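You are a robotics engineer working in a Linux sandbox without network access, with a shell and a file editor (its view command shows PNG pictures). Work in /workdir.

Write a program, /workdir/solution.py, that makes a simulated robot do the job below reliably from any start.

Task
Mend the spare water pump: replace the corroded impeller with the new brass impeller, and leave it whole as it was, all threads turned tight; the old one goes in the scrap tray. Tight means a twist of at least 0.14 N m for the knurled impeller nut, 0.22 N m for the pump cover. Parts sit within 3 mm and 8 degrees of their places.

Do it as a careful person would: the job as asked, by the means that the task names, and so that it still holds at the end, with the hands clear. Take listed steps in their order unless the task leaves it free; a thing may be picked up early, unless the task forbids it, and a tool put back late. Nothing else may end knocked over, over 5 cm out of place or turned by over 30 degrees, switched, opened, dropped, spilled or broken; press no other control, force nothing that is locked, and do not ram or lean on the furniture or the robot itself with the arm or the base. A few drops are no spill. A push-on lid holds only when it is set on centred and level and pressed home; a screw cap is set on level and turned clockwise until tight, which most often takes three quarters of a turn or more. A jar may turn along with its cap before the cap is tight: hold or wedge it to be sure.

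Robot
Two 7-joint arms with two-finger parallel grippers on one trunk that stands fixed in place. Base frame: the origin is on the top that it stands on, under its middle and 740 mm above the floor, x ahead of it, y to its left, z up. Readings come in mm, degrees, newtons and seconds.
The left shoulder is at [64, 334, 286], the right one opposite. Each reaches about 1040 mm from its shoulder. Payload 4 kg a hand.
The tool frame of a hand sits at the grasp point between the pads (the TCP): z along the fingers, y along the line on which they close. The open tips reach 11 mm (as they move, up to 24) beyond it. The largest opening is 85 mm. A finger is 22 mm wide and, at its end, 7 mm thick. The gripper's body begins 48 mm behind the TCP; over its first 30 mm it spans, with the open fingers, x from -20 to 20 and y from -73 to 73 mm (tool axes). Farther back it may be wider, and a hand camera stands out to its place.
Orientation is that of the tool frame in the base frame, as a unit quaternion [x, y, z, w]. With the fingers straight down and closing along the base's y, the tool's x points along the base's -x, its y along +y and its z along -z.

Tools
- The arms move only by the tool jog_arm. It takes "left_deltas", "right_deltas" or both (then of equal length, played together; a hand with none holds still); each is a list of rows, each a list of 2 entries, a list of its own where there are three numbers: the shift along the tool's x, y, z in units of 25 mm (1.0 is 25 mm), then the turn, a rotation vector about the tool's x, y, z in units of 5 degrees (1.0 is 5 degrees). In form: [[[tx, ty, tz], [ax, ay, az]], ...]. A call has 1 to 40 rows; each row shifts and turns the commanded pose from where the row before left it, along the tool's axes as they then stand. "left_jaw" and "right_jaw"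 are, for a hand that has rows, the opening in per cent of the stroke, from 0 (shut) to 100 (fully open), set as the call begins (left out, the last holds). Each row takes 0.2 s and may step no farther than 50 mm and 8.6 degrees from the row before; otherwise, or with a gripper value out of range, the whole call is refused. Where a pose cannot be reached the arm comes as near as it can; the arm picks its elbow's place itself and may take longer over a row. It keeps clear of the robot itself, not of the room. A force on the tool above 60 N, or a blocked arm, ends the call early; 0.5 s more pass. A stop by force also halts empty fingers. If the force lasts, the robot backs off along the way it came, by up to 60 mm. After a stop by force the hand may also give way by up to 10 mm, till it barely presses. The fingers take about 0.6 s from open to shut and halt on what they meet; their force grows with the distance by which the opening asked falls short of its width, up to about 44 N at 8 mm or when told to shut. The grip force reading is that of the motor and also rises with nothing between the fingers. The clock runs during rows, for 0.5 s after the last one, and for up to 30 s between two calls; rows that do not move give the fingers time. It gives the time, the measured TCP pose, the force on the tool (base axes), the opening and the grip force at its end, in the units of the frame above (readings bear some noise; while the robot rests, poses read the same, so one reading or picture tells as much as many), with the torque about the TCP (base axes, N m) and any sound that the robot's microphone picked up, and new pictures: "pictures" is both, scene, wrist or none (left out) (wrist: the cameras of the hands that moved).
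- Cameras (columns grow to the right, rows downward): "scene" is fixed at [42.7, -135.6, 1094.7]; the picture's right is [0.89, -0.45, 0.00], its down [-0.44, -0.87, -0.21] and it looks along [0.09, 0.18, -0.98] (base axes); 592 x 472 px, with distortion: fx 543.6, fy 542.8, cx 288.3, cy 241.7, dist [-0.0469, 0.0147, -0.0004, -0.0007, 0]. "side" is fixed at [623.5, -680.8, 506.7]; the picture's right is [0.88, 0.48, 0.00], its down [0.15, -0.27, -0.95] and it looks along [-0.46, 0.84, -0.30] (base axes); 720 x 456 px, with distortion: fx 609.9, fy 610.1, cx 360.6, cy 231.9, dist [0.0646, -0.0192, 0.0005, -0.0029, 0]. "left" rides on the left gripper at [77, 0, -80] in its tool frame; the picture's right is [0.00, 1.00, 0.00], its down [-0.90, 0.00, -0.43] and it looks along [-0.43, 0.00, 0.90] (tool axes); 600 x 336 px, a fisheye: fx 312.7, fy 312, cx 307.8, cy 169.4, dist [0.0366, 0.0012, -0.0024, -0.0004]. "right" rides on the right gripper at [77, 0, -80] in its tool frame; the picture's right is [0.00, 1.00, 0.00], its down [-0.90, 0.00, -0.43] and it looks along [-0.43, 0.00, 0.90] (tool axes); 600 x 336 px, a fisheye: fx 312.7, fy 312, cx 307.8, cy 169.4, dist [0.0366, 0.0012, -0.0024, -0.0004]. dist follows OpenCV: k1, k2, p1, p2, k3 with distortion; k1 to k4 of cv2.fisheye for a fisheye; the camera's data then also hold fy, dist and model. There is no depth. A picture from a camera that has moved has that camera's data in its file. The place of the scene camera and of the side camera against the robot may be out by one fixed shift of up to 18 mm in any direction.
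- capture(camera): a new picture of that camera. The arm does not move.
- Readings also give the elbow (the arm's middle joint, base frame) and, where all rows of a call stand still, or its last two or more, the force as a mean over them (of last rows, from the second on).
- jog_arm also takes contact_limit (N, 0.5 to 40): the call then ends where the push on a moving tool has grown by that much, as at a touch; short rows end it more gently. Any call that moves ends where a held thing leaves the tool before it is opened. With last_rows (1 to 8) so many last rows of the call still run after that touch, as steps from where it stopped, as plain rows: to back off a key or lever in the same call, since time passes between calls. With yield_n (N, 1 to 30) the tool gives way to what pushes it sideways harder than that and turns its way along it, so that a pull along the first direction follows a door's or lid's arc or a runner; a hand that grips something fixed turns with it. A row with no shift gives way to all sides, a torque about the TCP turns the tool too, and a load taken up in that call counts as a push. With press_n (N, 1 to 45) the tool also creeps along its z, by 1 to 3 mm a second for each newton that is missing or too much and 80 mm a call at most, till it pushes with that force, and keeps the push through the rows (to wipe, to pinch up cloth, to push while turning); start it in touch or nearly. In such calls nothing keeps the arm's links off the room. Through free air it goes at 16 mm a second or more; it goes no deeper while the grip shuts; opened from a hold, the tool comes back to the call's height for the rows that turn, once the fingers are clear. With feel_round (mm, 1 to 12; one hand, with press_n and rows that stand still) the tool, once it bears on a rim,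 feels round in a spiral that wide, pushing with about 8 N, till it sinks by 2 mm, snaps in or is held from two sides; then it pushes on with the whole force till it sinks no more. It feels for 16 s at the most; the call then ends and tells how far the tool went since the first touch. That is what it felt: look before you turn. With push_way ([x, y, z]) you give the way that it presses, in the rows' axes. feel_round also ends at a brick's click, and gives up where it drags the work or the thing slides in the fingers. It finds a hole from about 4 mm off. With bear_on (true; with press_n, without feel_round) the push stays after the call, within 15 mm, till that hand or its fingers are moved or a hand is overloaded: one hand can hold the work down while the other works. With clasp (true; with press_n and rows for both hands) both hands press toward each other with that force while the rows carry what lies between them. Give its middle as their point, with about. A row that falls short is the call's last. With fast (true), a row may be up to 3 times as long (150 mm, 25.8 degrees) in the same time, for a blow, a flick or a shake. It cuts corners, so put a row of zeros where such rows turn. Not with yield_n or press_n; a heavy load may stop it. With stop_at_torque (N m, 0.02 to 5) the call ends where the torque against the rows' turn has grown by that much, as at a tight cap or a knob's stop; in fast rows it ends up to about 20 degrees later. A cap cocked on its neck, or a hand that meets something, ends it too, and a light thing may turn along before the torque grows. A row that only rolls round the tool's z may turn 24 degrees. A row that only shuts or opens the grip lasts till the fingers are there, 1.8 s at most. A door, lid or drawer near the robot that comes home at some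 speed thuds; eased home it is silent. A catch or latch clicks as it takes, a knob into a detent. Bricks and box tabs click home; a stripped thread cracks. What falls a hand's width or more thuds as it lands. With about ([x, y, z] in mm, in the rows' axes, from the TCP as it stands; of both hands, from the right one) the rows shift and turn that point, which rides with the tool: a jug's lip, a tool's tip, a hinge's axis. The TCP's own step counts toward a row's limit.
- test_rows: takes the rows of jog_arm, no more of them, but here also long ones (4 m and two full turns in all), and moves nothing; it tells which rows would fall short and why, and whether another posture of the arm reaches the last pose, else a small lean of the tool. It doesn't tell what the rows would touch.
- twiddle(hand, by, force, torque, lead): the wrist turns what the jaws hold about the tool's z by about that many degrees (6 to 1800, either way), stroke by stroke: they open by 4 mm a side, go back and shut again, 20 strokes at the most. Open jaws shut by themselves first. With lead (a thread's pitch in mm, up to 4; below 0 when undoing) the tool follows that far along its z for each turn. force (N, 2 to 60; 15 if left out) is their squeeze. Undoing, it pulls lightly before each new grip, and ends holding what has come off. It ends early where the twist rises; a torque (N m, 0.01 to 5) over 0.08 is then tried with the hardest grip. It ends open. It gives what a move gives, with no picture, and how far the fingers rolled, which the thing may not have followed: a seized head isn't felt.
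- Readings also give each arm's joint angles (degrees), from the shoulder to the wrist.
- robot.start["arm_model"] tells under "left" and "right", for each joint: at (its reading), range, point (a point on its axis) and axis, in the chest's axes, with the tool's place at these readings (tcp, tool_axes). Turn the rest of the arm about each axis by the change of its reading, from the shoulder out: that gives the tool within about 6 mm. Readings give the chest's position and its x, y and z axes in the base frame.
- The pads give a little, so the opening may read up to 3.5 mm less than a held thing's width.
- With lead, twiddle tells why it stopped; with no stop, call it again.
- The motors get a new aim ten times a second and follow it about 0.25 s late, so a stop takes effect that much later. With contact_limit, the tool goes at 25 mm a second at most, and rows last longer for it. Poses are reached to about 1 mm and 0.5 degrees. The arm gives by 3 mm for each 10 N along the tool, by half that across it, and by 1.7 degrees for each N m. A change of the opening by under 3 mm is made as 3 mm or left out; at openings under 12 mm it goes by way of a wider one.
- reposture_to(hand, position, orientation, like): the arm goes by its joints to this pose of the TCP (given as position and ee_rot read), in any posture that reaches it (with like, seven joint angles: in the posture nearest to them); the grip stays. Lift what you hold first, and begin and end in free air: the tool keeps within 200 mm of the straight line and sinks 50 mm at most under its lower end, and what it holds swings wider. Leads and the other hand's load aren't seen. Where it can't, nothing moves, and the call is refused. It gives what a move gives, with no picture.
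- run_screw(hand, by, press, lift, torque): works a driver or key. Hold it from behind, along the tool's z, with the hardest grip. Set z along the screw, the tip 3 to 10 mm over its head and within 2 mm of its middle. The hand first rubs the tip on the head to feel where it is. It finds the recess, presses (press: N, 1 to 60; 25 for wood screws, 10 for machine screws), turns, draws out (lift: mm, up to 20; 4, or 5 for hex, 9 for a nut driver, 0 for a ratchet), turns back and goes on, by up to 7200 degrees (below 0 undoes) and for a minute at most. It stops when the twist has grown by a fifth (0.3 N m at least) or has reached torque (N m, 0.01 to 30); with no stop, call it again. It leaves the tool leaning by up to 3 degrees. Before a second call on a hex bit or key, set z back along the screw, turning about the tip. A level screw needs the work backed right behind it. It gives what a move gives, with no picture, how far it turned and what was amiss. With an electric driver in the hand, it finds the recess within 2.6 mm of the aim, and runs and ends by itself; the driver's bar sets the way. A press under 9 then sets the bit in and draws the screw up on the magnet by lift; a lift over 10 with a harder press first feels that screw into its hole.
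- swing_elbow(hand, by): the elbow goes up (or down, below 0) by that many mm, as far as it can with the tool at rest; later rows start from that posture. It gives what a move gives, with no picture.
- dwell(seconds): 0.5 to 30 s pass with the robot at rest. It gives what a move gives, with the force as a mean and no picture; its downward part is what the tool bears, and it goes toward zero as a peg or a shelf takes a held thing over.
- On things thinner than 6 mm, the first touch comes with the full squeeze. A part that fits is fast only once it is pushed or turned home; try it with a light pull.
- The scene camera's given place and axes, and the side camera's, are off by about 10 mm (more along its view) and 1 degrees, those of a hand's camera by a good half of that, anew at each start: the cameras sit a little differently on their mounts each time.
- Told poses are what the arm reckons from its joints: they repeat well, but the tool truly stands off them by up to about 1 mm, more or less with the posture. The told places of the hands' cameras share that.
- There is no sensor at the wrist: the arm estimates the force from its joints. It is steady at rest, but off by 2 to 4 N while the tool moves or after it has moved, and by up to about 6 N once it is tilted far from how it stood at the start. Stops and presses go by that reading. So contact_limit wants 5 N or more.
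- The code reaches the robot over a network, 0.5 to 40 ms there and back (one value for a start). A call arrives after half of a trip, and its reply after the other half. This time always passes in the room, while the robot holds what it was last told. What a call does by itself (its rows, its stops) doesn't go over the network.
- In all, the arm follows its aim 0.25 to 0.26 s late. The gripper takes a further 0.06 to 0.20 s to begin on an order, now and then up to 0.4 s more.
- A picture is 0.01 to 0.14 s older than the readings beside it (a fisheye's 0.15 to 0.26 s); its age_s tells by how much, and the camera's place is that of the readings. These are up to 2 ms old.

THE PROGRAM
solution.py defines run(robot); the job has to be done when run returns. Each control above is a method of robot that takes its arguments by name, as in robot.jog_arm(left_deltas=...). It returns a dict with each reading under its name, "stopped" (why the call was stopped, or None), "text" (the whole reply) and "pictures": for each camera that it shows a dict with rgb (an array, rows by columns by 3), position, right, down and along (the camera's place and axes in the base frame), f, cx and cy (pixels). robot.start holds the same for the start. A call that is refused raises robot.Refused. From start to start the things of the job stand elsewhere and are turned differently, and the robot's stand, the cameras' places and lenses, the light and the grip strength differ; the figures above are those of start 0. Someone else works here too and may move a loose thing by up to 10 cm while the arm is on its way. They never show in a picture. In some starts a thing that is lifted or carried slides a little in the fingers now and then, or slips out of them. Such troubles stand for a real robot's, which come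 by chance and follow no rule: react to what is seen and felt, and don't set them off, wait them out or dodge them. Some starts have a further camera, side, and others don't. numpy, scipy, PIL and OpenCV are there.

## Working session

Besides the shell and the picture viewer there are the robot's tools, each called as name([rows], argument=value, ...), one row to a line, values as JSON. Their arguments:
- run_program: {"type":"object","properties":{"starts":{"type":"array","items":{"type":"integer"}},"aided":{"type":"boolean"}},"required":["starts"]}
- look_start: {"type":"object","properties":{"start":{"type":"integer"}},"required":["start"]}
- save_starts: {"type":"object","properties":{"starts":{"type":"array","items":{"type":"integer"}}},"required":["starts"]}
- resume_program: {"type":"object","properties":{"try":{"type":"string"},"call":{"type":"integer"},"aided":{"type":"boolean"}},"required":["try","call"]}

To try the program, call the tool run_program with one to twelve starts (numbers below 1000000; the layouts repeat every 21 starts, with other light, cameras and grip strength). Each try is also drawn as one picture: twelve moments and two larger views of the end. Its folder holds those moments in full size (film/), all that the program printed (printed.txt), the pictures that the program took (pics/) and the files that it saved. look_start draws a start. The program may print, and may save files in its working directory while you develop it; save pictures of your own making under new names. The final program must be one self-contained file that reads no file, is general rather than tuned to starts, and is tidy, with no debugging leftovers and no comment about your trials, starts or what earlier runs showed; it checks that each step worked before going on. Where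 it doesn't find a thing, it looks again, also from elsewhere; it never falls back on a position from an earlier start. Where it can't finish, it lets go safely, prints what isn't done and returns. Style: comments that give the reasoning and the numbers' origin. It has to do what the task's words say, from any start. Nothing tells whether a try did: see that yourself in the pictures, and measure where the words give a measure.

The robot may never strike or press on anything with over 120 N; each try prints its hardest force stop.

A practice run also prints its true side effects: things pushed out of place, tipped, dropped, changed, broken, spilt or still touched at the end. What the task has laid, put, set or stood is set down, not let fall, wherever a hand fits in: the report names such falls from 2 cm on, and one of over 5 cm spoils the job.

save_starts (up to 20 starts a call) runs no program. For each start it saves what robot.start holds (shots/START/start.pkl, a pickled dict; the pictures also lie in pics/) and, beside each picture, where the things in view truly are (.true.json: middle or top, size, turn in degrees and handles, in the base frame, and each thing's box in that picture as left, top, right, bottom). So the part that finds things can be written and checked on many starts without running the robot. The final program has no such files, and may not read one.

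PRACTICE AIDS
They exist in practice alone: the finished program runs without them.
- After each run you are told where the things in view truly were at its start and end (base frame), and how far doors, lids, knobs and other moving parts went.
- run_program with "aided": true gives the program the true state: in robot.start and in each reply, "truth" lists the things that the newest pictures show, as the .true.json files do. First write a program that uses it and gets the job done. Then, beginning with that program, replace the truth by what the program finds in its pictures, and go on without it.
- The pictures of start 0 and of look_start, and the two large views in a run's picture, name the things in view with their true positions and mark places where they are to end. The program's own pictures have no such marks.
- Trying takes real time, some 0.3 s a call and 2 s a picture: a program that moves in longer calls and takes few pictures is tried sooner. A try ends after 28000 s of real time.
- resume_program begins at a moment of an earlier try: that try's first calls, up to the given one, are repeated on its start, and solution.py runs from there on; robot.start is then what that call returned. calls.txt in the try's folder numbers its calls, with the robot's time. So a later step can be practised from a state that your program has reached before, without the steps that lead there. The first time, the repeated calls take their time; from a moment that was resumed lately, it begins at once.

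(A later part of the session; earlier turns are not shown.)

```bash
cd /workdir && sed -n 1,370p src/job.py
```

```text
class Job:
    """Every trip starts and ends with the hand upright over the pump."""

    def __init__(self, robot):
        self.robot, self.arm = robot, Arm(robot)
        self.parts = self.cover, self.diffuser, self.nut, self.old, self.new = pump_parts()
        self.scene = View(robot.start["pictures"]["scene"])
        self.mount, self.shift = np.zeros(6), np.zeros(2)
        self.axis = self.tray = self.table = None
        self.yaws = None        # the ends of the hand's stroke over the pump
        self.home = None        # readings from high over the pump, in the middle of that stroke
        self.before = []        # views from all round the pump, before anything was moved
        self.grips = []         # (closing direction, TCP) while the fingers were on the pump
        self.way = []           # the poses that led away from the pump
        self.twist = 0          # by how much the hand's yaw is past that of the part it holds
        self.misses = []        # poses at which the part of this step was looked for or gripped in vain
        self.shut = []          # poses that the arm set out for and did not get to

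    # ----- getting about

    def fold_right_arm(self):
        """Shoulder to wrist joint angles that stand the right arm over its own base, inside the table's
        outline and clear of the left arm's reach. The upper arm is stood up first, so that the swing
        stays over the base; the left hand moves in before the right forearm takes its place."""
        swing, *_, roll = self.arm.read["right_joint angles"]
        self.arm.reposture("right", [swing, 0, swing - 8, 88, 0, 92, roll])
        self.arm.reposture("right", [-20, 0, -20, 88, 0, 92, roll])
        self.arm.move([250, -50, 400], -90)
        self.arm.reposture("right", [-73, 20, -108, 80, 0, 45, roll])

    def straighten(self):
        """The arm picks its own posture, and may come back to the pump with its elbow sunk or its wrist
        flipped, so that it cannot turn a full stroke. Flipping it back swings the hand wide, so that is done high up."""
        arm, pose = self.arm, self.arm.pose
        if arm.read["left_joint angles"][5] * self.home["left_joint angles"][5] < 0:
            self.over_pump(SURVEY)
            arm.reposture("left", self.home["left_joint angles"])
            arm.take_measured()
            arm.move(*pose)
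        elif arm.read["left_elbow"][2] < self.home["left_elbow"][2] - 40:
            arm.read = self.robot.swing_elbow(hand="left", by=200)

    def follow(self, way):
        self.way = (self.way or [self.arm.pose]) + way
        self.arm.travel(way)

    def set_out(self, route):
        """Changes over to a route, where the two part. The turn over the pump that a route begins with
        is not undone on the way back."""
        shared = sum(one is other for one, other in zip(self.way, route))
        self.leave(max(shared - 1, 0))
        self.way = route
        wary = dict(contact_limit=12) if self.misses and not self.arm.load else {}  # see `margin` in `route`
        self.arm.travel(route[shared:] if shared else [(route[0][0], self.arm.yaw, 0), *route], **wary)

    def leave(self, until=0):
        """Goes back the way it came, from the leg of it that the hand is on."""
        if self.way:
            places = np.array([place for place, _, _ in self.way])
            off = np.linalg.norm(places - self.arm.place, axis=1)
            detours = off[:-1] + off[1:] - np.linalg.norm(np.diff(places, axis=0), axis=1)
            leg = max(np.argmax(detours < detours.min() + 1), until)
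            self.arm.travel(self.way[until:leg + 1][::-1])
            self.way = []
            if self.home and not until:
                self.straighten()

    def get_back(self):
        """Returns to the pump after the arm was blocked. It picks its own posture, and may have come by
        one in which the way back is shut; then the hand steps aside and goes up from there."""
        arm = self.arm
        try:
            return self.leave()
        except Blocked:
            if not self.way:
                raise
            hub, (x, y, z) = self.way[0], arm.aim
        things, hold = self.things(), arm.load or Hold.on(self.diffuser)
        for turn, step, angle in product((0, 45, -45, 90, -90), (0, 50, 100), range(0, 360, 45)):
            aside = np.r_[[x, y] + step * bearing(angle), max(z, LOW)], arm.yaw + turn, 0
            way = [(np.r_[x, y, max(z, LOW)], arm.yaw, 0), aside, (np.r_[aside[0][:2], max(hub[0][2], HIGH)], *aside[1:]), hub]
            if clearance(hold.balls(aside), things) > 0 and arm.reaches(*way):
                arm.travel(way)
                self.way = []
                return
        raise Trouble("the arm finds no way back to the pump")

    def things(self, but=None):
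        """What stands on the table, as upright cylinders: the pump's body, the ring that its terminal
        box and outlet stand in, its head, the tray, and the parts."""
        things = [(self.axis, 53, 0, 150), (self.axis, 76, 58, 150), (self.axis, 48, 150, 198), (self.tray, 60, 0, 22)]
        things += [(part.place, part.radius, 0, part.ground + (2 * part.radius if part.tilted else part.top))
                   for part in self.parts if not part.in_pump and part is not but]
        return [thing for thing in things if thing[0] is not None]

    def missed(self, xy, reach=30):
        return sum(apart(place, xy) < reach for place, _, _ in self.misses)

    def route(self, choices, xy, ground, chosen=False):
        """A way from over the pump to the standoff from a part that rests at xy, for the best of these
        (hold, yaw, lean), and that hold. None if there is none. Where the place was `chosen`, not given,
        the camera too has to be over known ground, and the hand has to get at the part again."""
        arm, part = self.arm, choices[0][0].part
        known = self.table.known(self.things())
        things = [thing for thing in self.things(but=part)  # all but what it lies in or on
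                  if not (thing[0] is self.tray and apart(xy, self.tray) < 55 or thing[0] is self.axis and apart(xy, self.axis) < 50)]
        # The balls and cylinders are drawn wide. After a miss they may overlap, and the hand feels its way.
        margin = -10 if self.missed(xy) and not arm.load else 2

        def balls(hold, way):
            poses = [tuple(a + (b - a) * share for a, b in zip(*leg)) for leg in zip(way, way[1:]) for share in np.linspace(0, 1, 7)]
            return np.concatenate([hold.balls(pose)[:None if arm.load else -1] for pose in poses])

        ends = []
        for hold, yaw, lean in choices:
            rest = hold.pose(xy, ground, yaw, lean)
            low = backed(rest, np.clip((LOW - rest[0][2]) / np.cos(np.radians(lean)), part.standoff + 10, 140))
            # A part that is still tipped after this is next taken with the opposite lean.
            again = hold.pose(xy, ground, yaw, -lean * (abs(hold.slant + lean) > 65) if chosen else lean)
            gap = clearance(balls(hold, [low, rest, again]), things)
            wrists, cameras = np.stack([hold.balls(rest), hold.balls(again)], axis=1)[-3:-1]
            # A part that slips from a height fares badly, so the crossing is kept short: as much of
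            # the turn as can be is made over the pump's middle, where it would only drop back.
            start = np.clip(yaw, *self.yaws)
            cost = abs(yaw - start) / 3 + abs(start - arm.yaw) / 15 - min(gap, 20) - 15 * (known(wrists) + known(cameras))
            cost += 40 * sum(apart(place, rest[0]) < 30 and abs(wrap(yaw - tried, 180)) < 20 for place, tried, _ in self.misses)
            near = backed(rest, part.standoff)
            shut = any(apart(place, near[0]) < 50 and abs(yaw - tried) < 30 for place, tried, _ in self.shut)
            if gap > margin and not shut and (known(cameras) or not chosen):
                ends.append((cost, hold, start, low, near, [backed(rest, -5), again]))
        ends.sort(key=FIT)

        for _, hold, _, low, near, tests in ends if self.way else []:  # on the table already: stay low
            way = [self.way[-2], low]
            if (clearance(balls(hold, way), things) > margin and known(np.linspace(way[0][0], low[0], 7)[1:])
                    and arm.reaches(*way, *tests, *way[::-1])):
                return self.way[:-1] + [low, near], hold
        # The right forearm overhangs a part of the table. The hand gets under it from a place beside it.
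        sides = [xy + radius * bearing(angle) for radius in (120, 180) for angle in range(0, 360, 30) if not chosen]
        for side in [None, *sorted(filter(known, sides), key=lambda side: apart(side, self.axis) + apart(side, xy))]:
            for _, hold, start, low, near, tests in ends:
                hub, top = np.r_[self.axis, hold.carry], max(hold.carry, low[0][2])
                places = [np.r_[low[0][:2], top]] if side is None else [np.r_[side, top], np.r_[side, low[0][2]]]
                way = [(hub, start, 0), *[(place, *low[1:]) for place in places], low]
                back = self.way[::-1] or [(hub, arm.yaw, 0)]
                if clearance(balls(hold, way[1:]), things) > margin and arm.reaches(*back, *way, *tests, *way[::-1]):
                    return way + [near], hold
        return None

    def yaws_at(self, xy, yaw):
        """The yaws within the wrist's range over xy that are some multiple of 45 from this one."""
        return yaw + 45 * (round((self.arm.straight_yaw(xy) - yaw) / 45) + np.arange(-4, 5))

    def pump_yaw(self, yaw, period):
        """Of the yaws that repeat this one, that nearest to the middle of the hand's range over the pump."""
        middle = np.mean(self.yaws)
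        return middle + wrap(yaw - middle, period)

    def over_pump(self, z, yaw=None):
        self.arm.move([*self.axis, z], yaw, 0)

    # ----- finding things

    def look(self):
        self.arm.settle()  # a picture is up to 0.26 s old, and the arm settles 0.25 s late
        view = View(self.robot.capture(camera="left")["pictures"]["left"], self.mount, self.shift)
        if self.table:
            self.table.add(view)
        return view

    def survey(self, stops, z):
        """Views from over these (place, yaw). The hand keeps within 300 of the trunk, where the room is
        free at this height, and turns so that it gets there."""
        for xy, yaw in stops:
            for turn in (0, 45, -45, 90, -90):
                way = [(np.r_[self.arm.aim[:2], z], self.arm.yaw, 0), (np.r_[xy * min(1, 300 / apart(xy, (0, 0))), z], yaw + turn, 0)]
                if self.arm.reaches(*way):
                    with suppress(Blocked):
                        self.follow(way)
                        yield self.look()
                    self.get_back()
                    break

    def tour(self, guesses):
        """Views from over these places, and then from all round the pump."""
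        ring = [(self.axis + 150 * bearing(60 * count), self.yaws[count % 2]) for count in range(6)]
        ring.sort(key=lambda stop: apart(stop[0], guesses[0]) if guesses else 0)
        stops = [(xy + share * (self.axis - xy), np.mean(self.yaws) + turn) for xy in guesses for share, turn in ((0, 30), (0.5, -30))]
        return self.survey(stops + ring, SURVEY)

    def search(self, name, find, guesses):
        """Looks from one place after another until `find` sees the thing clearly, or takes the best of
        all. Gives its place and the view of it."""
        best = (0.5, None, None)
        for view in self.tour(guesses):
            best = max([best] + [(fit, xy, view) for fit, xy in find(view)], key=FIT)
            if best[0] > 0.68:  # other things on the table fit by up to 0.64
                break
        self.leave()
        if best[1] is None:
            raise Trouble(f"the {name} is nowhere to be seen")
        return best[1:]

    def note(self, part, view, xy, axis, ground):
        """Takes down how a part lies. If it lies flat on its ground, one view tells its place and turn more finely."""
        if part is self.nut and axis @ part.axis < 0:  # it looks the same from both ends
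            axis = -axis
        part.place, part.axis, part.ground = xy, axis, ground
        if part.tilted:
            if not part.propped:
                axes = [Rotation.from_rotvec(np.radians(turn) * UP).apply(axis) for turn in range(-9, 10, 3)]
                _, part.place, part.axis, _ = posture([view], part, xy, 5, ground, axes)
            part.yaw = heading(part.axis)
        elif not part.propped and (axis[2] > 0 or part is self.nut):
            part.place = next((place for _, place in match(view, part.edges, xy, ground, 5)), xy)
            if part.square:  # the hub is an octagon with its corners on the square's axes
                part.yaw = square_yaw(view, part.place, ground + part.top, part.square)[0] + 22.5

    def spot(self, part):
        """Looks at a part from its standoff. False if it is not there."""
        view = self.look()
        fit, *lie = posture([view], part, part.place, 35, part.ground, part.postures(), trust=0.06)
        if fit > 0.4:
            self.note(part, view, *lie)
        return fit > 0.4

    def search_head(self, part):
        """The likeliest ways in which a part lies in or on the pump's head, as leads."""
        views, axes = [], part.postures(propped=True)
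        for yaw in np.linspace(*self.yaws, 3):
            self.over_pump(HIGH + 15, yaw)
            views.append(self.look())
        leads = [max((posture([view], part, self.axis + 24 * bearing(angle), 14, 140, axes) for view in views), key=FIT)
                 for angle in range(0, 360, 45)]
        leads = [max((posture(views, part, xy, 6, ground, axes) for ground in range(128, 168, 4)), key=FIT)
                 for _, xy, _, _ in sorted(leads, key=FIT)[-3:]]
        # The head's own edges run round its axis, and pass for those of a part that lies level there.
        return [(fit - 0.15 * (apart(xy, self.axis) < 12 and abs(axis[2]) > 0.9), xy, axis, ground)
                for fit, xy, axis, ground in leads]

    def find_part(self, part):
        """Finds a part that has slipped or been moved, however it now lies. A lead is (fit, place, axis, ground)."""
        taken = self.table.under([(other.place, other.radius) for other in self.parts
                                  if not other.in_pump and other is not part] + [(self.axis, 53)], 0)

        def grounds(xy):  # the tray's floor is 4 high; the pump's board is 14 high, and its corners reach out to 102
            return [4] if apart(xy, self.tray) < 55 else [7, 0, 14] if apart(xy, self.axis) < 102 else [0]

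        def beside(xy):  # the tray, whose corners reach out to 77, or the board
            return min(apart(xy, self.tray) - 77, apart(xy, self.axis) - 102) < part.radius

        def lead(views, xy, reach, ground, propped=False):
            fit, xy, axis, _ = posture(views, part, xy, reach, ground, part.postures(propped))
            if fit > 0.3 and not self.table.bare[self.table.cell(xy)]:  # what fitted as well before is something else
                fit -= (0.05 if beside(xy) else 0.15) + max(posture(self.before, part, xy, 3, ground, [axis])[0] - 0.2, 0)
            return fit - 0.05 * propped - taken[self.table.cell(xy)], xy, axis, ground

        def merit(lead):
            return lead[0] - 0.1 * self.missed(lead[1]) - 0.0002 * apart(lead[1], part.place)

        views, leads, found = [], [], []
        for view in self.tour([part.place]):
            views.append(view)
            leads += [lead([view], xy, 20, grounds(xy)[0]) for xy in self.table.suspects(view, part) if apart(xy, self.axis) < 380]
            leads = sorted(leads, key=merit)[-8:]
            found = sorted((lead(views, xy, 10, ground) for _, xy, _, _ in leads for ground in grounds(xy)), key=merit)
            found += [lead(views, xy, 10, ground, propped=True)
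                      for _, xy, _, ground in found[-3:] if beside(xy) and part is not self.nut]
            if len(views) > 1 and any(merit(one) > 0.65 for one in found):
                self.leave()
                break
        else:
            found += self.search_head(part)
        best = max(found, key=merit, default=None)
        if not best or merit(best) < 0.3 or len(self.misses) > TRIES:
            raise Trouble(f"the {part.name} is nowhere to be seen")
        self.note(part, min(views, key=lambda view: apart(view.place, best[1])), *best[1:])

    def find_impeller(self):
        def find(view):
            return [(fit, xy) for fit, xy in sightings(view, self.new, self.axis, 0, 400) if apart(xy, self.axis) > 70]
        xy, view = self.search(self.new.name, find, [xy for _, xy in find(self.scene)[:1]])
        self.note(self.new, view, xy, UP, 0)
        self.table.bare |= self.table.under([(xy, self.new.radius)], 10)

    def map_table(self):
        self.before = list(self.tour([]))

    def find_tray(self):
        def find(view):
            return [(fit, xy) for fit, xy in match_tray(view, self.axis, 350) if apart(xy, self.axis) > 110]
        guesses = [xy for _, xy in find(self.scene)[:1]] if self.tray is None else [self.tray]
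        self.tray, _ = self.search("scrap tray", find, guesses)

    def find_pump(self):
        """Looks where the scene camera has the cover, and then from a ring round the trunk."""
        cover = self.cover
        places = [xy for _, xy in sightings(self.scene, cover, (0, 0), cover.seat, 330)[:2]]
        places += [220 * bearing(angle) for angle in (-20, -60, 20, -100, -140)]
        for view in self.survey([(xy, self.arm.yaw) for xy in places], 400):
            for _, xy in sightings(view, cover, self.arm.aim[:2], cover.seat, 200)[:2]:
                if self.sight_pump(xy):
                    return
        raise Trouble("the pump is nowhere to be seen")

    def yaw_range(self, xy):
        """The yaws at which the hand can work on a pump at xy: of the stretches that allow a quarter
        turn with some to spare, that which has the camera facing most nearly ahead."""
        def works(yaw):
            return self.arm.reaches(*[(np.r_[xy, z], yaw, 0) for z in (self.arm.aim[2], 155)])
        straight = 15 * round(self.arm.straight_yaw(xy) / 15)
        stretches = [list(stretch) for good, stretch in groupby(range(straight - 195, straight + 196, 15), works) if good]
        # Farther round than 120 from straight, the elbow has to swing out to help the wrist.
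        stretches = [sorted(one, key=lambda yaw: abs(yaw - straight))[:17] for one in stretches if np.ptp(one) > 100]
        return min(((min(one), max(one)) for one in stretches), key=lambda ends: abs(np.mean(ends)), default=None)

    def sight_pump(self, xy):
        """Calibrates on what looks like the cover. A picture of one, as on the leaflet, fails here,
        because it does not keep its place between the views."""
        yaws = self.yaw_range(xy) if apart(xy, (0, 0)) < 330 else None
        if yaws is None:
            return False
        start, pictures = self.arm.pose, []
        for z, share in ((400, 0.5), (SURVEY, 0), (250, 0), (250, 0.33), (250, 0.67), (250, 1), (SURVEY, 1), (SURVEY, 0.5)):
            pose = (np.r_[xy, z], yaws[0] + share * np.ptp(yaws), 0)
            if self.arm.reaches(pose):
                self.arm.move(*pose)
                pictures.append(self.look().picture)
        axis, mount, agreeing = calibrate(pictures, self.cover, xy)
        if agreeing < 5:
            self.arm.move(*start)
            return False
        self.axis, self.mount = axis, mount
        yaws = self.yaw_range(axis) or yaws
        half = np.ptp(yaws) // 45 * 45 / 2  # a stroke is a multiple of 45 long, so that each new grip meets flats
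        self.yaws = np.mean(yaws) - half, np.mean(yaws) + half
        self.table = Table(axis, [(0, 0), self.robot.start["arm_model"]["right"]["point"][0]])
        for picture in pictures:
            self.table.add(View(picture, mount))
        self.way = []
        self.over_pump(SURVEY, np.mean(self.yaws))
        self.home = self.arm.read
        self.over_pump(HIGH)
        return True

    def find_shaft(self):
        """Reads how the shaft's square is turned, where it shows bright in the old impeller's hub. The
        camera is brought nearly over it, so that the stud on it hides nothing."""
        readings = []
        for turn in (0, 30, -30, 45, -45):
            yaw = np.mean(self.yaws) + turn
            pose = (np.r_[self.axis - 60 * bearing(yaw), 205], yaw, 0)
            if len(readings) < 3 and self.arm.reaches(pose):
                self.follow([pose])
                readings.append(square_yaw(self.look(), self.axis, self.old.seat + self.old.top, self.old.square))
                self.leave()
        total = sum(clarity * np.exp(4j * np.radians(yaw)) for yaw, clarity in readings)
        if abs(total) < 0.3:
            raise Trouble("the square of the shaft cannot be made out")
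        self.old.yaw = self.new.seat_yaw = np.degrees(np.angle(total)) / 4 + 22.5

    def feel_axis(self):
        """Shut on a part of the pump, the hand is drawn onto its axis along the line of closing."""
        self.grips.append((self.arm.axes[:2, 1], self.arm.place[:2]))

    def refine_axis(self):
        """Grips at several yaws give the axis to a few tenths. The camera is out by as much elsewhere."""
        ways, places = np.array(self.grips).transpose(1, 0, 2)
        change = np.linalg.lstsq(ways, np.sum(ways * (places - self.axis), axis=1), rcond=0.2)[0]
        self.axis, self.shift = self.axis + change, self.shift + change
```

```bash
cd /workdir && sed -n 371,710p src/job.py; cat x_head.py; cat src/hook.py
```

```text
    # ----- taking and laying

    def grasp(self, hold, depth):
        """Goes so far along the fingers, and shuts them. If their tips land, the part stands higher than thought."""
        arm, part = self.arm, hold.part
        if arm.slide(depth * arm.aim_axes[:, 2]):
            arm.travel([backed(arm.pose, 2 + tips(hold.width) - tips(hold.jaw))])
        arm.grip(hold)
        part.yaw += wrap(arm.yaw - part.yaw, 45)  # the pads turn it until they lie on its flats
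        self.twist = arm.yaw - part.yaw

    def route_to(self, part):
        """A route for taking a part as it lies, from as nearly over its top as the hand gets. As a last
        resort the hand lies almost flat, camera up, to reach in between the pump and the robot."""
        def awkwardness(choice):
            hold, _, lean = choice
            return abs(lean) > LEAN, hold.askew, abs(lean if hold.askew else hold.slant)

        choices = [(Hold.on(part, part.axis, yaw, lean), yaw, lean)
                   for yaw in self.yaws_at(part.place, part.yaw) for lean in (0, 20, -20, LEAN, -LEAN, -62)]
        choices = sorted((choice for choice in choices if choice[0]), key=awkwardness)
        routes = (self.route(list(alike), part.place, part.ground) for _, alike in groupby(choices, awkwardness))
        return next(filter(None, routes), None)

    def route_round(self, part):
        """A route for taking a part from straight above, by whatever of it the fingers get round. For the
        nut in the pump's head they close along the wall, and keep 4 nearer to the shaft so as to pass it."""
        outward, tight = heading(part.place - self.axis), part is self.nut and part.ground > HEAD
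        width = min(2 * part.radius, 71)
        hold = Hold(part, np.array([0, 0, tips(width) - 7]), np.array([0, 1, 0]), width, room=2.5 if tight else 7)
        choices = [(hold, yaw, 0) for yaw in self.yaws_at(part.place, outward) if not tight or abs(wrap(yaw - outward, 180)) < 1]
        return self.route(choices, part.place - 4 * tight * bearing(outward), part.ground + part.height(part.axis) - part.radius)

    def fish(self, part):
        """Takes a part that lies propped up. One more view would not tell its tilt, so a light pull is the check."""
        arm, proper = self.arm, part.propped and part is not self.nut and self.missed(part.place) < 2
        way, hold = proper and self.route_to(part) or self.route_round(part) or (None, None)
        if not way:
            raise Trouble(f"the hand cannot get at the {part.name}")
        arm.open(hold.jaw)
        self.set_out(way)
        self.grasp(hold, part.standoff)
        if arm.slide(20 * UP):
            arm.load = None
            raise Slip(f"the fingers caught something else than the {part.name}")

    def pick(self, part):
        """Takes a part from where it lies. It is looked at from close by first, since it may have been
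        moved. If look after look shows it lying differently, it is in none of its usual postures."""
        arm, doubts = self.arm, 0
        while not part.propped and doubts + self.missed(part.place) < 4:
            way, hold = self.route_to(part) or (None, None)
            seen, place, axis = False, part.place, part.axis
            if way:
                arm.open(hold.jaw)
                self.set_out(way)
                seen = self.spot(part)
                turn = wrap(part.yaw - arm.yaw, 45)
                if seen and apart(part.place, place) < 8 and part.axis @ axis > 0.95 and abs(turn) < 8 + 12 * part.tilted:
                    arm.travel([backed(hold.pose(part.place, part.ground, arm.yaw + turn, arm.lean), part.standoff)])
                    return self.grasp(hold, part.standoff)
                self.leave()
            doubts = doubts + 1 if seen else 0
            if not seen:
                self.misses.append((place, arm.yaw, 0))
                self.find_part(part)
        return self.fish(part)

    def lay(self, xy, ground, lean, chosen=False):
        """Sets the held part down there. False, and the part kept, if there is no way or something is under it."""
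        arm, hold, part = self.arm, self.arm.load, self.arm.load.part
        way, _ = self.route([(hold, yaw, lean) for yaw in self.yaws_at(xy, arm.yaw)], xy, ground, chosen) or (None, None)
        if not way:
            return False
        self.set_out(way)
        # It may have slid in the fingers by up to 12. From there on it goes straight down, so as not to skid.
        landed = not arm.slide(backed(way[-1], -part.standoff)[0] + 18 * UP - arm.aim)
        if landed:
            arm.slide(-38 * UP)
            arm.open(hold.jaw)
            part.place, part.ground, part.yaw, part.fell = xy, ground, arm.yaw - self.twist, False
            part.axis = max(part.postures(), key=lambda axis: axis @ arm.axes @ hold.axis)
        arm.travel(way[-1:])
        if landed:
            seen = self.spot(part)
            self.leave()
            if not seen:
                self.find_part(part)
        return landed

    def best_leans(self):
        """The lean that brings the held part nearest to upright; else none."""
        hold = self.arm.load
        return [0] if hold.straight or hold.askew else [int(np.clip(-hold.slant, -LEAN, LEAN)), 0]

    def lay_aside(self):
        """Lays the held part on bare table. Taken with a lean to one side and laid with a lean to the
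        other, it is turned by 76: from its head onto its side, or from there so far that it falls upright."""
        part = self.arm.load.part
        for lean in self.best_leans():
            for xy in islice(self.table.spots(self.things(but=part), part.radius, self.arm.place), 25):
                if self.lay(xy, 0, lean, chosen=True):
                    return
        raise Trouble(f"there is no room to lay the {part.name}")

    def take_out(self, part):
        """Takes a part off the pump, unscrewing it if need be."""
        arm, hold = self.arm, Hold.on(part)
        arm.open(hold.jaw)
        self.over_pump(HIGH, self.yaws[0] if part.turns else self.pump_yaw(part.yaw, 45))
        arm.settle()
        foot = part.seat + part.loose * part.turns * part.pitch
        self.over_pump(foot + part.top + tips(0) + 12)
        self.grasp(hold, arm.aim[2] - foot - part.grip)
        if part.turns:
            self.unscrew(part)
        elif part is self.diffuser:
            part.seat_yaw = part.yaw
        if arm.slide_to(hold.carry - 12, step=5):
            arm.load = None
            raise Slip("what the fingers hold is stuck on the pump")
        part.in_pump, part.place, part.axis, part.ground = False, self.axis, UP, 0

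    def take(self, part):
        if part.in_pump:
            self.take_out(part)
        elif not self.arm.load:
            self.pick(part)

    def recover(self, part):
        """After a slip or a missed grip: where is the part now?"""
        self.over_pump(HIGH)
        self.arm.open(85)
        # Over the pump it may have dropped back, if not all the way.
        if apart(part.place, self.axis) < 90 and self.missed(self.axis, 8) < 2:
            self.over_pump(HIGH, np.mean(self.yaws))
            view = self.look()
            part.in_pump = any(fit > 0.55 for rise in (0, 10, 20)
                               for fit, _ in sightings(view, part, self.axis, part.seat + rise, 8))
        if not part.in_pump:
            self.find_part(part)

    def persist(self, part, attempt):
        arm, lost, self.misses = self.arm, False, []
        for _ in range(TRIES):
            try:
                self.get_back()
                if lost:
                    self.recover(part)
                    lost = False
                if attempt(part):
                    return
            except Slip as slip:
                print(f"{slip}: looking for it")
                arm.take_measured()
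                if arm.load:
                    part.fell = True
                else:
                    self.misses.append(arm.pose)
                arm.open(arm.read["left_width"] + 14)
                part.place, part.in_pump, lost = arm.place[:2], False, True
            except Blocked as block:
                print(f"{block}: trying another way")
                self.shut += self.way[-1:]
        raise Trouble(f"{TRIES} tries with the {part.name} have failed")

    # ----- threads

    def regrip(self, part, yaw, turns_off):
        """Takes a new hold on a threaded part that is so many turns from tight."""
        hold = Hold.on(part)
        self.arm.open(hold.jaw)
        self.arm.roll(yaw)
        self.over_pump(part.seat + part.grip + part.pitch * np.clip(turns_off, 0, part.turns))
        self.arm.grip(hold)

    def unscrew(self, part):
        """Strokes anticlockwise, from a grip at the stroke's start, until a light pull lifts the part.
        The arm's give takes up the rise within a stroke."""
        arm, (low, high) = self.arm, self.yaws
        turned = part.loose * part.turns
        while turned < part.turns + 3:
            self.feel_axis()
            arm.roll(high)
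            self.feel_axis()
            self.refine_axis()
            turned += (high - low) / 360
            if turned > part.turns - 0.3:
                part.loose = True
                if not arm.slide(8 * UP, step=2):
                    self.twist = arm.yaw - part.yaw
                    return
            self.regrip(part, low, turned)
        raise Trouble(f"the {part.name} does not come off")

    def screw_on(self, part):
        """Strokes clockwise until the part is tight. False if it never is.

        The full grip is the torque limiter: at 0.5 N m on the nut and 1 N m on the cover, well over what
        is asked, the flats begin to prise the fingers apart. The opening shows that far more surely than
        the noisy torque reading does, so both are asked for, in short steps near the thread's end."""
        arm, (low, high) = self.arm, self.yaws
        turned, start = 0, arm.yaw  # the first grip is on the flats that it was brought by
        while turned < part.turns + 2:
            self.regrip(part, start, part.turns - turned)
            arm.move(arm.aim - (0.5 + part.pitch * (start - low) / 360) * UP)  # a light push all through the stroke
            arm.roll(max(start - 360 * max(part.turns - 0.2 - turned, 0), low))
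            narrowest, twist = arm.read["left_width"], 0
            while arm.yaw > low + 1:
                arm.roll(max(arm.yaw - 6, low))
                narrowest, twist = min(narrowest, arm.read["left_width"]), max(twist, arm.read["left_ft_torque"][2])
                if arm.read["left_width"] > narrowest + 0.5 and twist > 2 * part.tight:
                    print(f"The {part.name} is tight: {twist:.2f} N m.")
                    return True
            turned, start = turned + (start - low) / 360, high
        return False

    def stands_home(self, part):
        """Feels the height of a part's top with the shut fingertips: a cocked one jams tight too high."""
        arm, top = self.arm, part.seat + part.top + tips(0)
        arm.open(arm.load.jaw)
        self.over_pump(top + 10)
        arm.open(0)
        home = arm.slide_to(top - 6, step=2) and arm.place[2] < top + 2
        self.over_pump(top + 10)
        return home

    def seat(self, part):
        """Lowers the held part into the pump and lets go. False, and the part kept, if it does not go in."""
        arm, hold = self.arm, self.arm.load
        rest = part.seat + part.turns * part.pitch + part.grip

        def is_in():  # a part that misses stops at least 4 too high
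            return arm.place[2] < rest + 2

        self.leave()
        arm.settle()
        self.over_pump(hold.carry - 10, arm.yaw if part.turns else self.pump_yaw(part.seat_yaw + self.twist, 90))
        arm.slide_to(rest - 7, force=10)
        felt = not is_in()
        if felt:
            arm.press([STILL] * 2, press_n=8, feel_round=4)
        if not is_in() and part.square:  # on the shaft but turned a little: rock it by 10 degrees each way
            arm.press([[[0, 0, 0], [0, 0, 0.4 * way]] for way in [1] * 5 + [-1] * 10 + [1] * 5], press_n=6)
        if part is self.nut and arm.place[2] < rest - 4:  # upside down, it passes over the thread without catching
            hold.axis = -hold.axis
        part.in_pump = is_in() and hold.straight
        if part.in_pump:
            arm.open(hold.jaw)
        if felt:
            arm.come_free(hold.carry)
        if felt or not part.in_pump:
            self.over_pump(hold.carry)
        return part.in_pump

    # ----- the steps

    def put_aside(self, part):
        """Done once the part lies anywhere on the table but in the tray."""
        if part.in_pump or part.ground or part.propped or self.arm.load:
            self.take(part)
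            self.lay_aside()
        return not (part.ground or part.propped)

    def scrap(self, part):
        """Done once the part is seen within the tray, whose sides are at least 47 from its middle."""
        self.find_tray()
        if not (part.in_pump or part.fell or self.arm.load) and apart(part.place, self.tray) < 35:
            return True
        self.take(part)
        if not any(self.lay(self.tray, 4, lean) for lean in self.best_leans()):  # the tray's floor is 4 high
            self.lay_aside()
        return False

    def check_scrap(self):
        self.misses = []
        self.find_part(self.old)
        self.persist(self.old, self.scrap)

    def refit(self, part):
        self.take(part)
        if part.propped or not self.arm.load.straight or not self.seat(part):  # a new, straight grip is needed
            self.lay_aside()
            return False
        home = not part.turns or (self.screw_on(part) and self.stands_home(part))
        self.arm.open(Hold.on(part).jaw)
        self.over_pump(HIGH)
        return home

    def steps(self):
        def step(attempt, part):
            return lambda: self.persist(part, attempt)
        return [
            ("fold the right arm away", self.fold_right_arm),
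            ("find the pump", self.find_pump),
            ("look round the table", self.map_table),
            ("find the scrap tray", self.find_tray),
            ("find the brass impeller", self.find_impeller),
            ("unscrew the cover", step(self.put_aside, self.cover)),
            ("lift out the diffuser ring", step(self.put_aside, self.diffuser)),
            ("unscrew the nut", step(self.put_aside, self.nut)),
            ("find the shaft", self.find_shaft),
            ("put the corroded impeller in the scrap tray", step(self.scrap, self.old)),
            ("fit the brass impeller", step(self.refit, self.new)),
            ("screw the nut tight", step(self.refit, self.nut)),
            ("put the diffuser ring back", step(self.refit, self.diffuser)),
            ("screw the cover tight", step(self.refit, self.cover)),
            ("see that the corroded impeller is still in the tray", self.check_scrap),
            ("lift the hand clear", lambda: self.over_pump(SURVEY))]

    def let_go(self):
        """Sets down what is held on whatever is before the fingers, and goes up."""
        arm = self.arm
        arm.take_measured()
        if arm.load:
            arm.slide_to(0)
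            arm.open(arm.load.jaw)
        self.get_back()
        arm.slide_to(max(arm.aim[2], SURVEY))


def run(robot):
    job = Job(robot)
    steps = job.steps()
    for done, (_, step) in enumerate(steps):
        try:
            step()
        except (Trouble, robot.Refused) as trouble:
            print(f"Stopped: {trouble}. Not done: {'; '.join(name for name, _ in steps[done:])}.")
            try:
                job.let_go()
            except (Trouble, robot.Refused) as further:
                print(f"The hand could not be cleared: {further}.")
            return
    print("The pump is mended.")

# ---- experiment: let parts go off-centre over the pump's head (dev only)
_DONE = set(); _R = []
def _maybe_drop(self):
    arm = self.arm; part = arm.load.part
    if not _R:
        _R.append(np.random.default_rng(int(abs(sum(self.robot.start['left_joint angles'])) * 10) + __SEED__))
        _R.append([__A__, __B__][int(_R[0].integers(2))])
    if part.name[:3] in _R[1] and part.name not in _DONE and arm.load.straight:
        _DONE.add(part.name); self.leave()
        r = _R[0].uniform(5, 20 if part.radius > 30 else 32); a = _R[0].uniform(0, 360); hold = arm.load
        arm.move(np.r_[self.axis + r * bearing(a), hold.carry])
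        arm.open(hold.width + 4); arm.send([STILL] * 4); arm.load = hold
        _NOTE.append(f"t={arm.read['time_s']:.0f} DROP {part.name[:8]} r{r:.0f}")
        raise Slip(f'(dropped {part.name})')
for _n in ('lay', 'seat'):
    def _mk(f):
        def g(self, *a, **k):
            _maybe_drop(self); return f(self, *a, **k)
        return g
    setattr(Job, _n, _mk(getattr(Job, _n)))
_steps = Job.steps
Job.steps = lambda self: _steps(self)[:11]
_reaches = Arm.reaches
def _reaches2(self, *way):
    if _N['reach'] > 650 or self.read['time_s'] > 1500: raise Trouble('gym cap')
    return _reaches(self, *way)
Arm.reaches = _reaches2


# ======================= DEV HOOK (not in the final program) =======================
import functools, pickle, time, traceback
_L = open('log.txt', 'w'); _T = {}; _N = {'reach': 0, 'look': 0}; _J = []; _NOTE = []; _CHEAT = False
np.set_printoptions(precision=1, suppress=True, linewidth=200)
_NAMES = {'pump cover': 'pump cover', 'diffuser ring': 'diffuser ring', 'impeller nut': 'knurled impeller nut', 'corroded impeller': 'corroded impeller', 'brass impeller': 'new brass impeller'}
def _log(*a): print(*a, file=_L, flush=True)
def _truth(r):
    for t in r.get('truth') or []: _T[t['name']] = t
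def _true(part):
    t = _T.get(_NAMES[part.name]); return t and (np.array(t['centre']), t.get('yaw'), t.get('tilt'))
def _belief(p): return f"{p.place} g{p.ground} tilt {np.degrees(np.arccos(p.axis[2])):.0f} yaw {p.yaw:.0f}"
_send = Arm.send
def _send2(self, rows, **o):
    try: return _send(self, rows, **o)
    finally:
        r = self.read; _truth(r); heard = [l for l in r['text'].split('\n') if 'heard' in l]
        _log(f"    t={r['time_s']:.1f} n={len(rows)} {o} p={self.place} d={self.place - self.aim} yaw={self.yaw:.0f} lean={self.lean} F={r['left_ft_force']} Tz={r['left_ft_torque'][2]} w={r['left_width']} g={r['left_finger_force']}", 'J=%s E=%s' % (np.round(r['left_joint angles']).astype(int).tolist(), r['left_elbow'][2]) if len(rows) > 6 else '', (r['stopped'] or '')[:150], *heard)
        for l in r['text'].split('\n'):
            if 'out of reach' in l: _log('    REACH', l[:300])
        if heard: _NOTE.append(f"t={r['time_s']:.0f} {heard[0][7:30]}")
        if 'feel_round' in o or 'press_n' in o: _NOTE.append(f"t={r['time_s']:.0f} {'feel' if 'feel_round' in o else 'rock'} {self.load and self.load.part.name[:8]} z={self.place[2]}")
Arm.send = _send2
class _Proxy:
    def __init__(s, r): s._r = r
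    def __getattr__(s, n): return getattr(s._r, n)
    def test_rows(s, **k):
        _N['reach'] += 1; r = s._r.test_rows(**k); t = r['text']
        _WHY.append('ok' if 'every row is in reach' in t else 'arm' if 'other arm' in t else 'body' if "robot's body" in t else 'joint' if 'at its end' in t else 'other'); _TXT[:] = [t]
        return r
_WHY = []; _TXT = []
def _look(self):
    self.arm.settle()
    r = self.robot.capture(camera='left'); _truth(r); _N['look'] += 1
    view = View(r['pictures']['left'], self.mount, self.shift)
    state = dict(shift=self.shift, axis=self.axis, tray=self.tray, yaws=self.yaws, t=self.arm.read['time_s'], misses=list(self.misses), truth=dict(_T),
                 parts={p.name: {k: v for k, v in vars(p).items() if k in ('place', 'axis', 'ground', 'yaw', 'in_pump', 'loose', 'seat_yaw')} for p in self.parts})
    pickle.dump((view.picture, self.mount, self.arm.pose, r.get('truth'), list(_J), state), open(f"look{_N['look']:03d}.pkl", 'wb'))
    _log('    LOOK', _N['look'])
    if self.table: self.table.add(view)
    return view
Job.look = _look
_posture = posture
def posture(views, part, xy, reach, *a, **k):
    out = _posture(views, part, xy, reach, *a, **k)
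    if _J and _J[-1].startswith('spot'): _log('    FIT %.2f' % out[0], out[1:])
    return out
def _wrong(part):
    t = _true(part)
    if not t or part.in_pump: return False
    cls = lambda tilt: 0 if tilt < 40 else 1 if tilt < 150 else 0 if part.name == 'impeller nut' else 2
    return apart(part.place, t[0]) > 8 or cls(t[2]) != cls(np.degrees(np.arccos(part.axis[2])))
def _wrap(name):
    f = getattr(Job, name)
    @functools.wraps(f)
    def g(self, *a, **k):
        part = next((x for x in a if isinstance(x, Part)), self.arm.load and self.arm.load.part); n = _N['reach']; t0 = time.process_time()
        _J.append(name + (':' + part.name if part else ''))
        if name not in ('route', 'straighten'): _log('>' * len(_J), _J[-1], f"t={self.arm.read['time_s']:.0f}")
        try:
            out = f(self, *a, **k)
            if name == 'route': _log('    ROUTE', a[1], 'slant', a[0][0][0].slant, out and (out[1].slant, out[1].width, len(out[0]), out[0][-1]), 'tests', {w: _WHY[n:].count(w) for w in set(_WHY[n:])})
            elif name in ('sight_pump', 'unscrew'): _log('    AXIS', out, self.axis, np.round(self.mount, 2).tolist(), self.yaws, _true(self.cover))
            elif name == 'find_shaft': _log('    SHAFT', self.old.yaw - 22.5, _true(self.old))
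            elif name == 'find_tray': _log('    TRAY', self.tray, _T.get('scrap tray', {}).get('centre'))
            elif name in ('find_part', 'spot', 'recover'):
                bad = out is not False and _wrong(part)
                _log('    PART', out, _belief(part), part.in_pump, 'true', _true(part), 'WRONG' * int(bad), f'cpu {time.process_time() - t0:.1f}')
                if bad and name != 'recover': _NOTE.append(f"t={self.arm.read['time_s']:.0f} WRONG {_J[-1][:14]}")
                if bad and _CHEAT and name == 'find_part':
                    t = _true(part); part.place = t[0][:2]; part.ground = 0
            elif out is not None: _log('    =', name, out)
            if out is False and name in ('seat', 'spot', 'screw_on', 'stands_home', 'sight_pump'): _NOTE.append(f"t={self.arm.read['time_s']:.0f} FALSE {_J[-1][:16]}")
            return out
        except Exception as e:
            _log('    !!', name, repr(e)); raise
        finally: _J.pop()
    setattr(Job, name, g)
for _n in 'find_pump sight_pump find_tray find_impeller find_part spot find_shaft route straighten pick fish search_head lay_aside take_out recover unscrew screw_on stands_home seat put_aside scrap refit let_go'.split(): _wrap(_n)
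_run = run
def run(robot):
    _truth(robot.start); box = []; init = Job.__init__
    def init2(self, r): init(self, r); box.append(self)
    Job.__init__ = init2
    try: _run(_Proxy(robot))
    except Exception: print(traceback.format_exc()[-600:]); _log(traceback.format_exc())
    print(f"t={box[0].arm.read['time_s']:.0f}", _N, *_NOTE[:14], sep=' | ')
```

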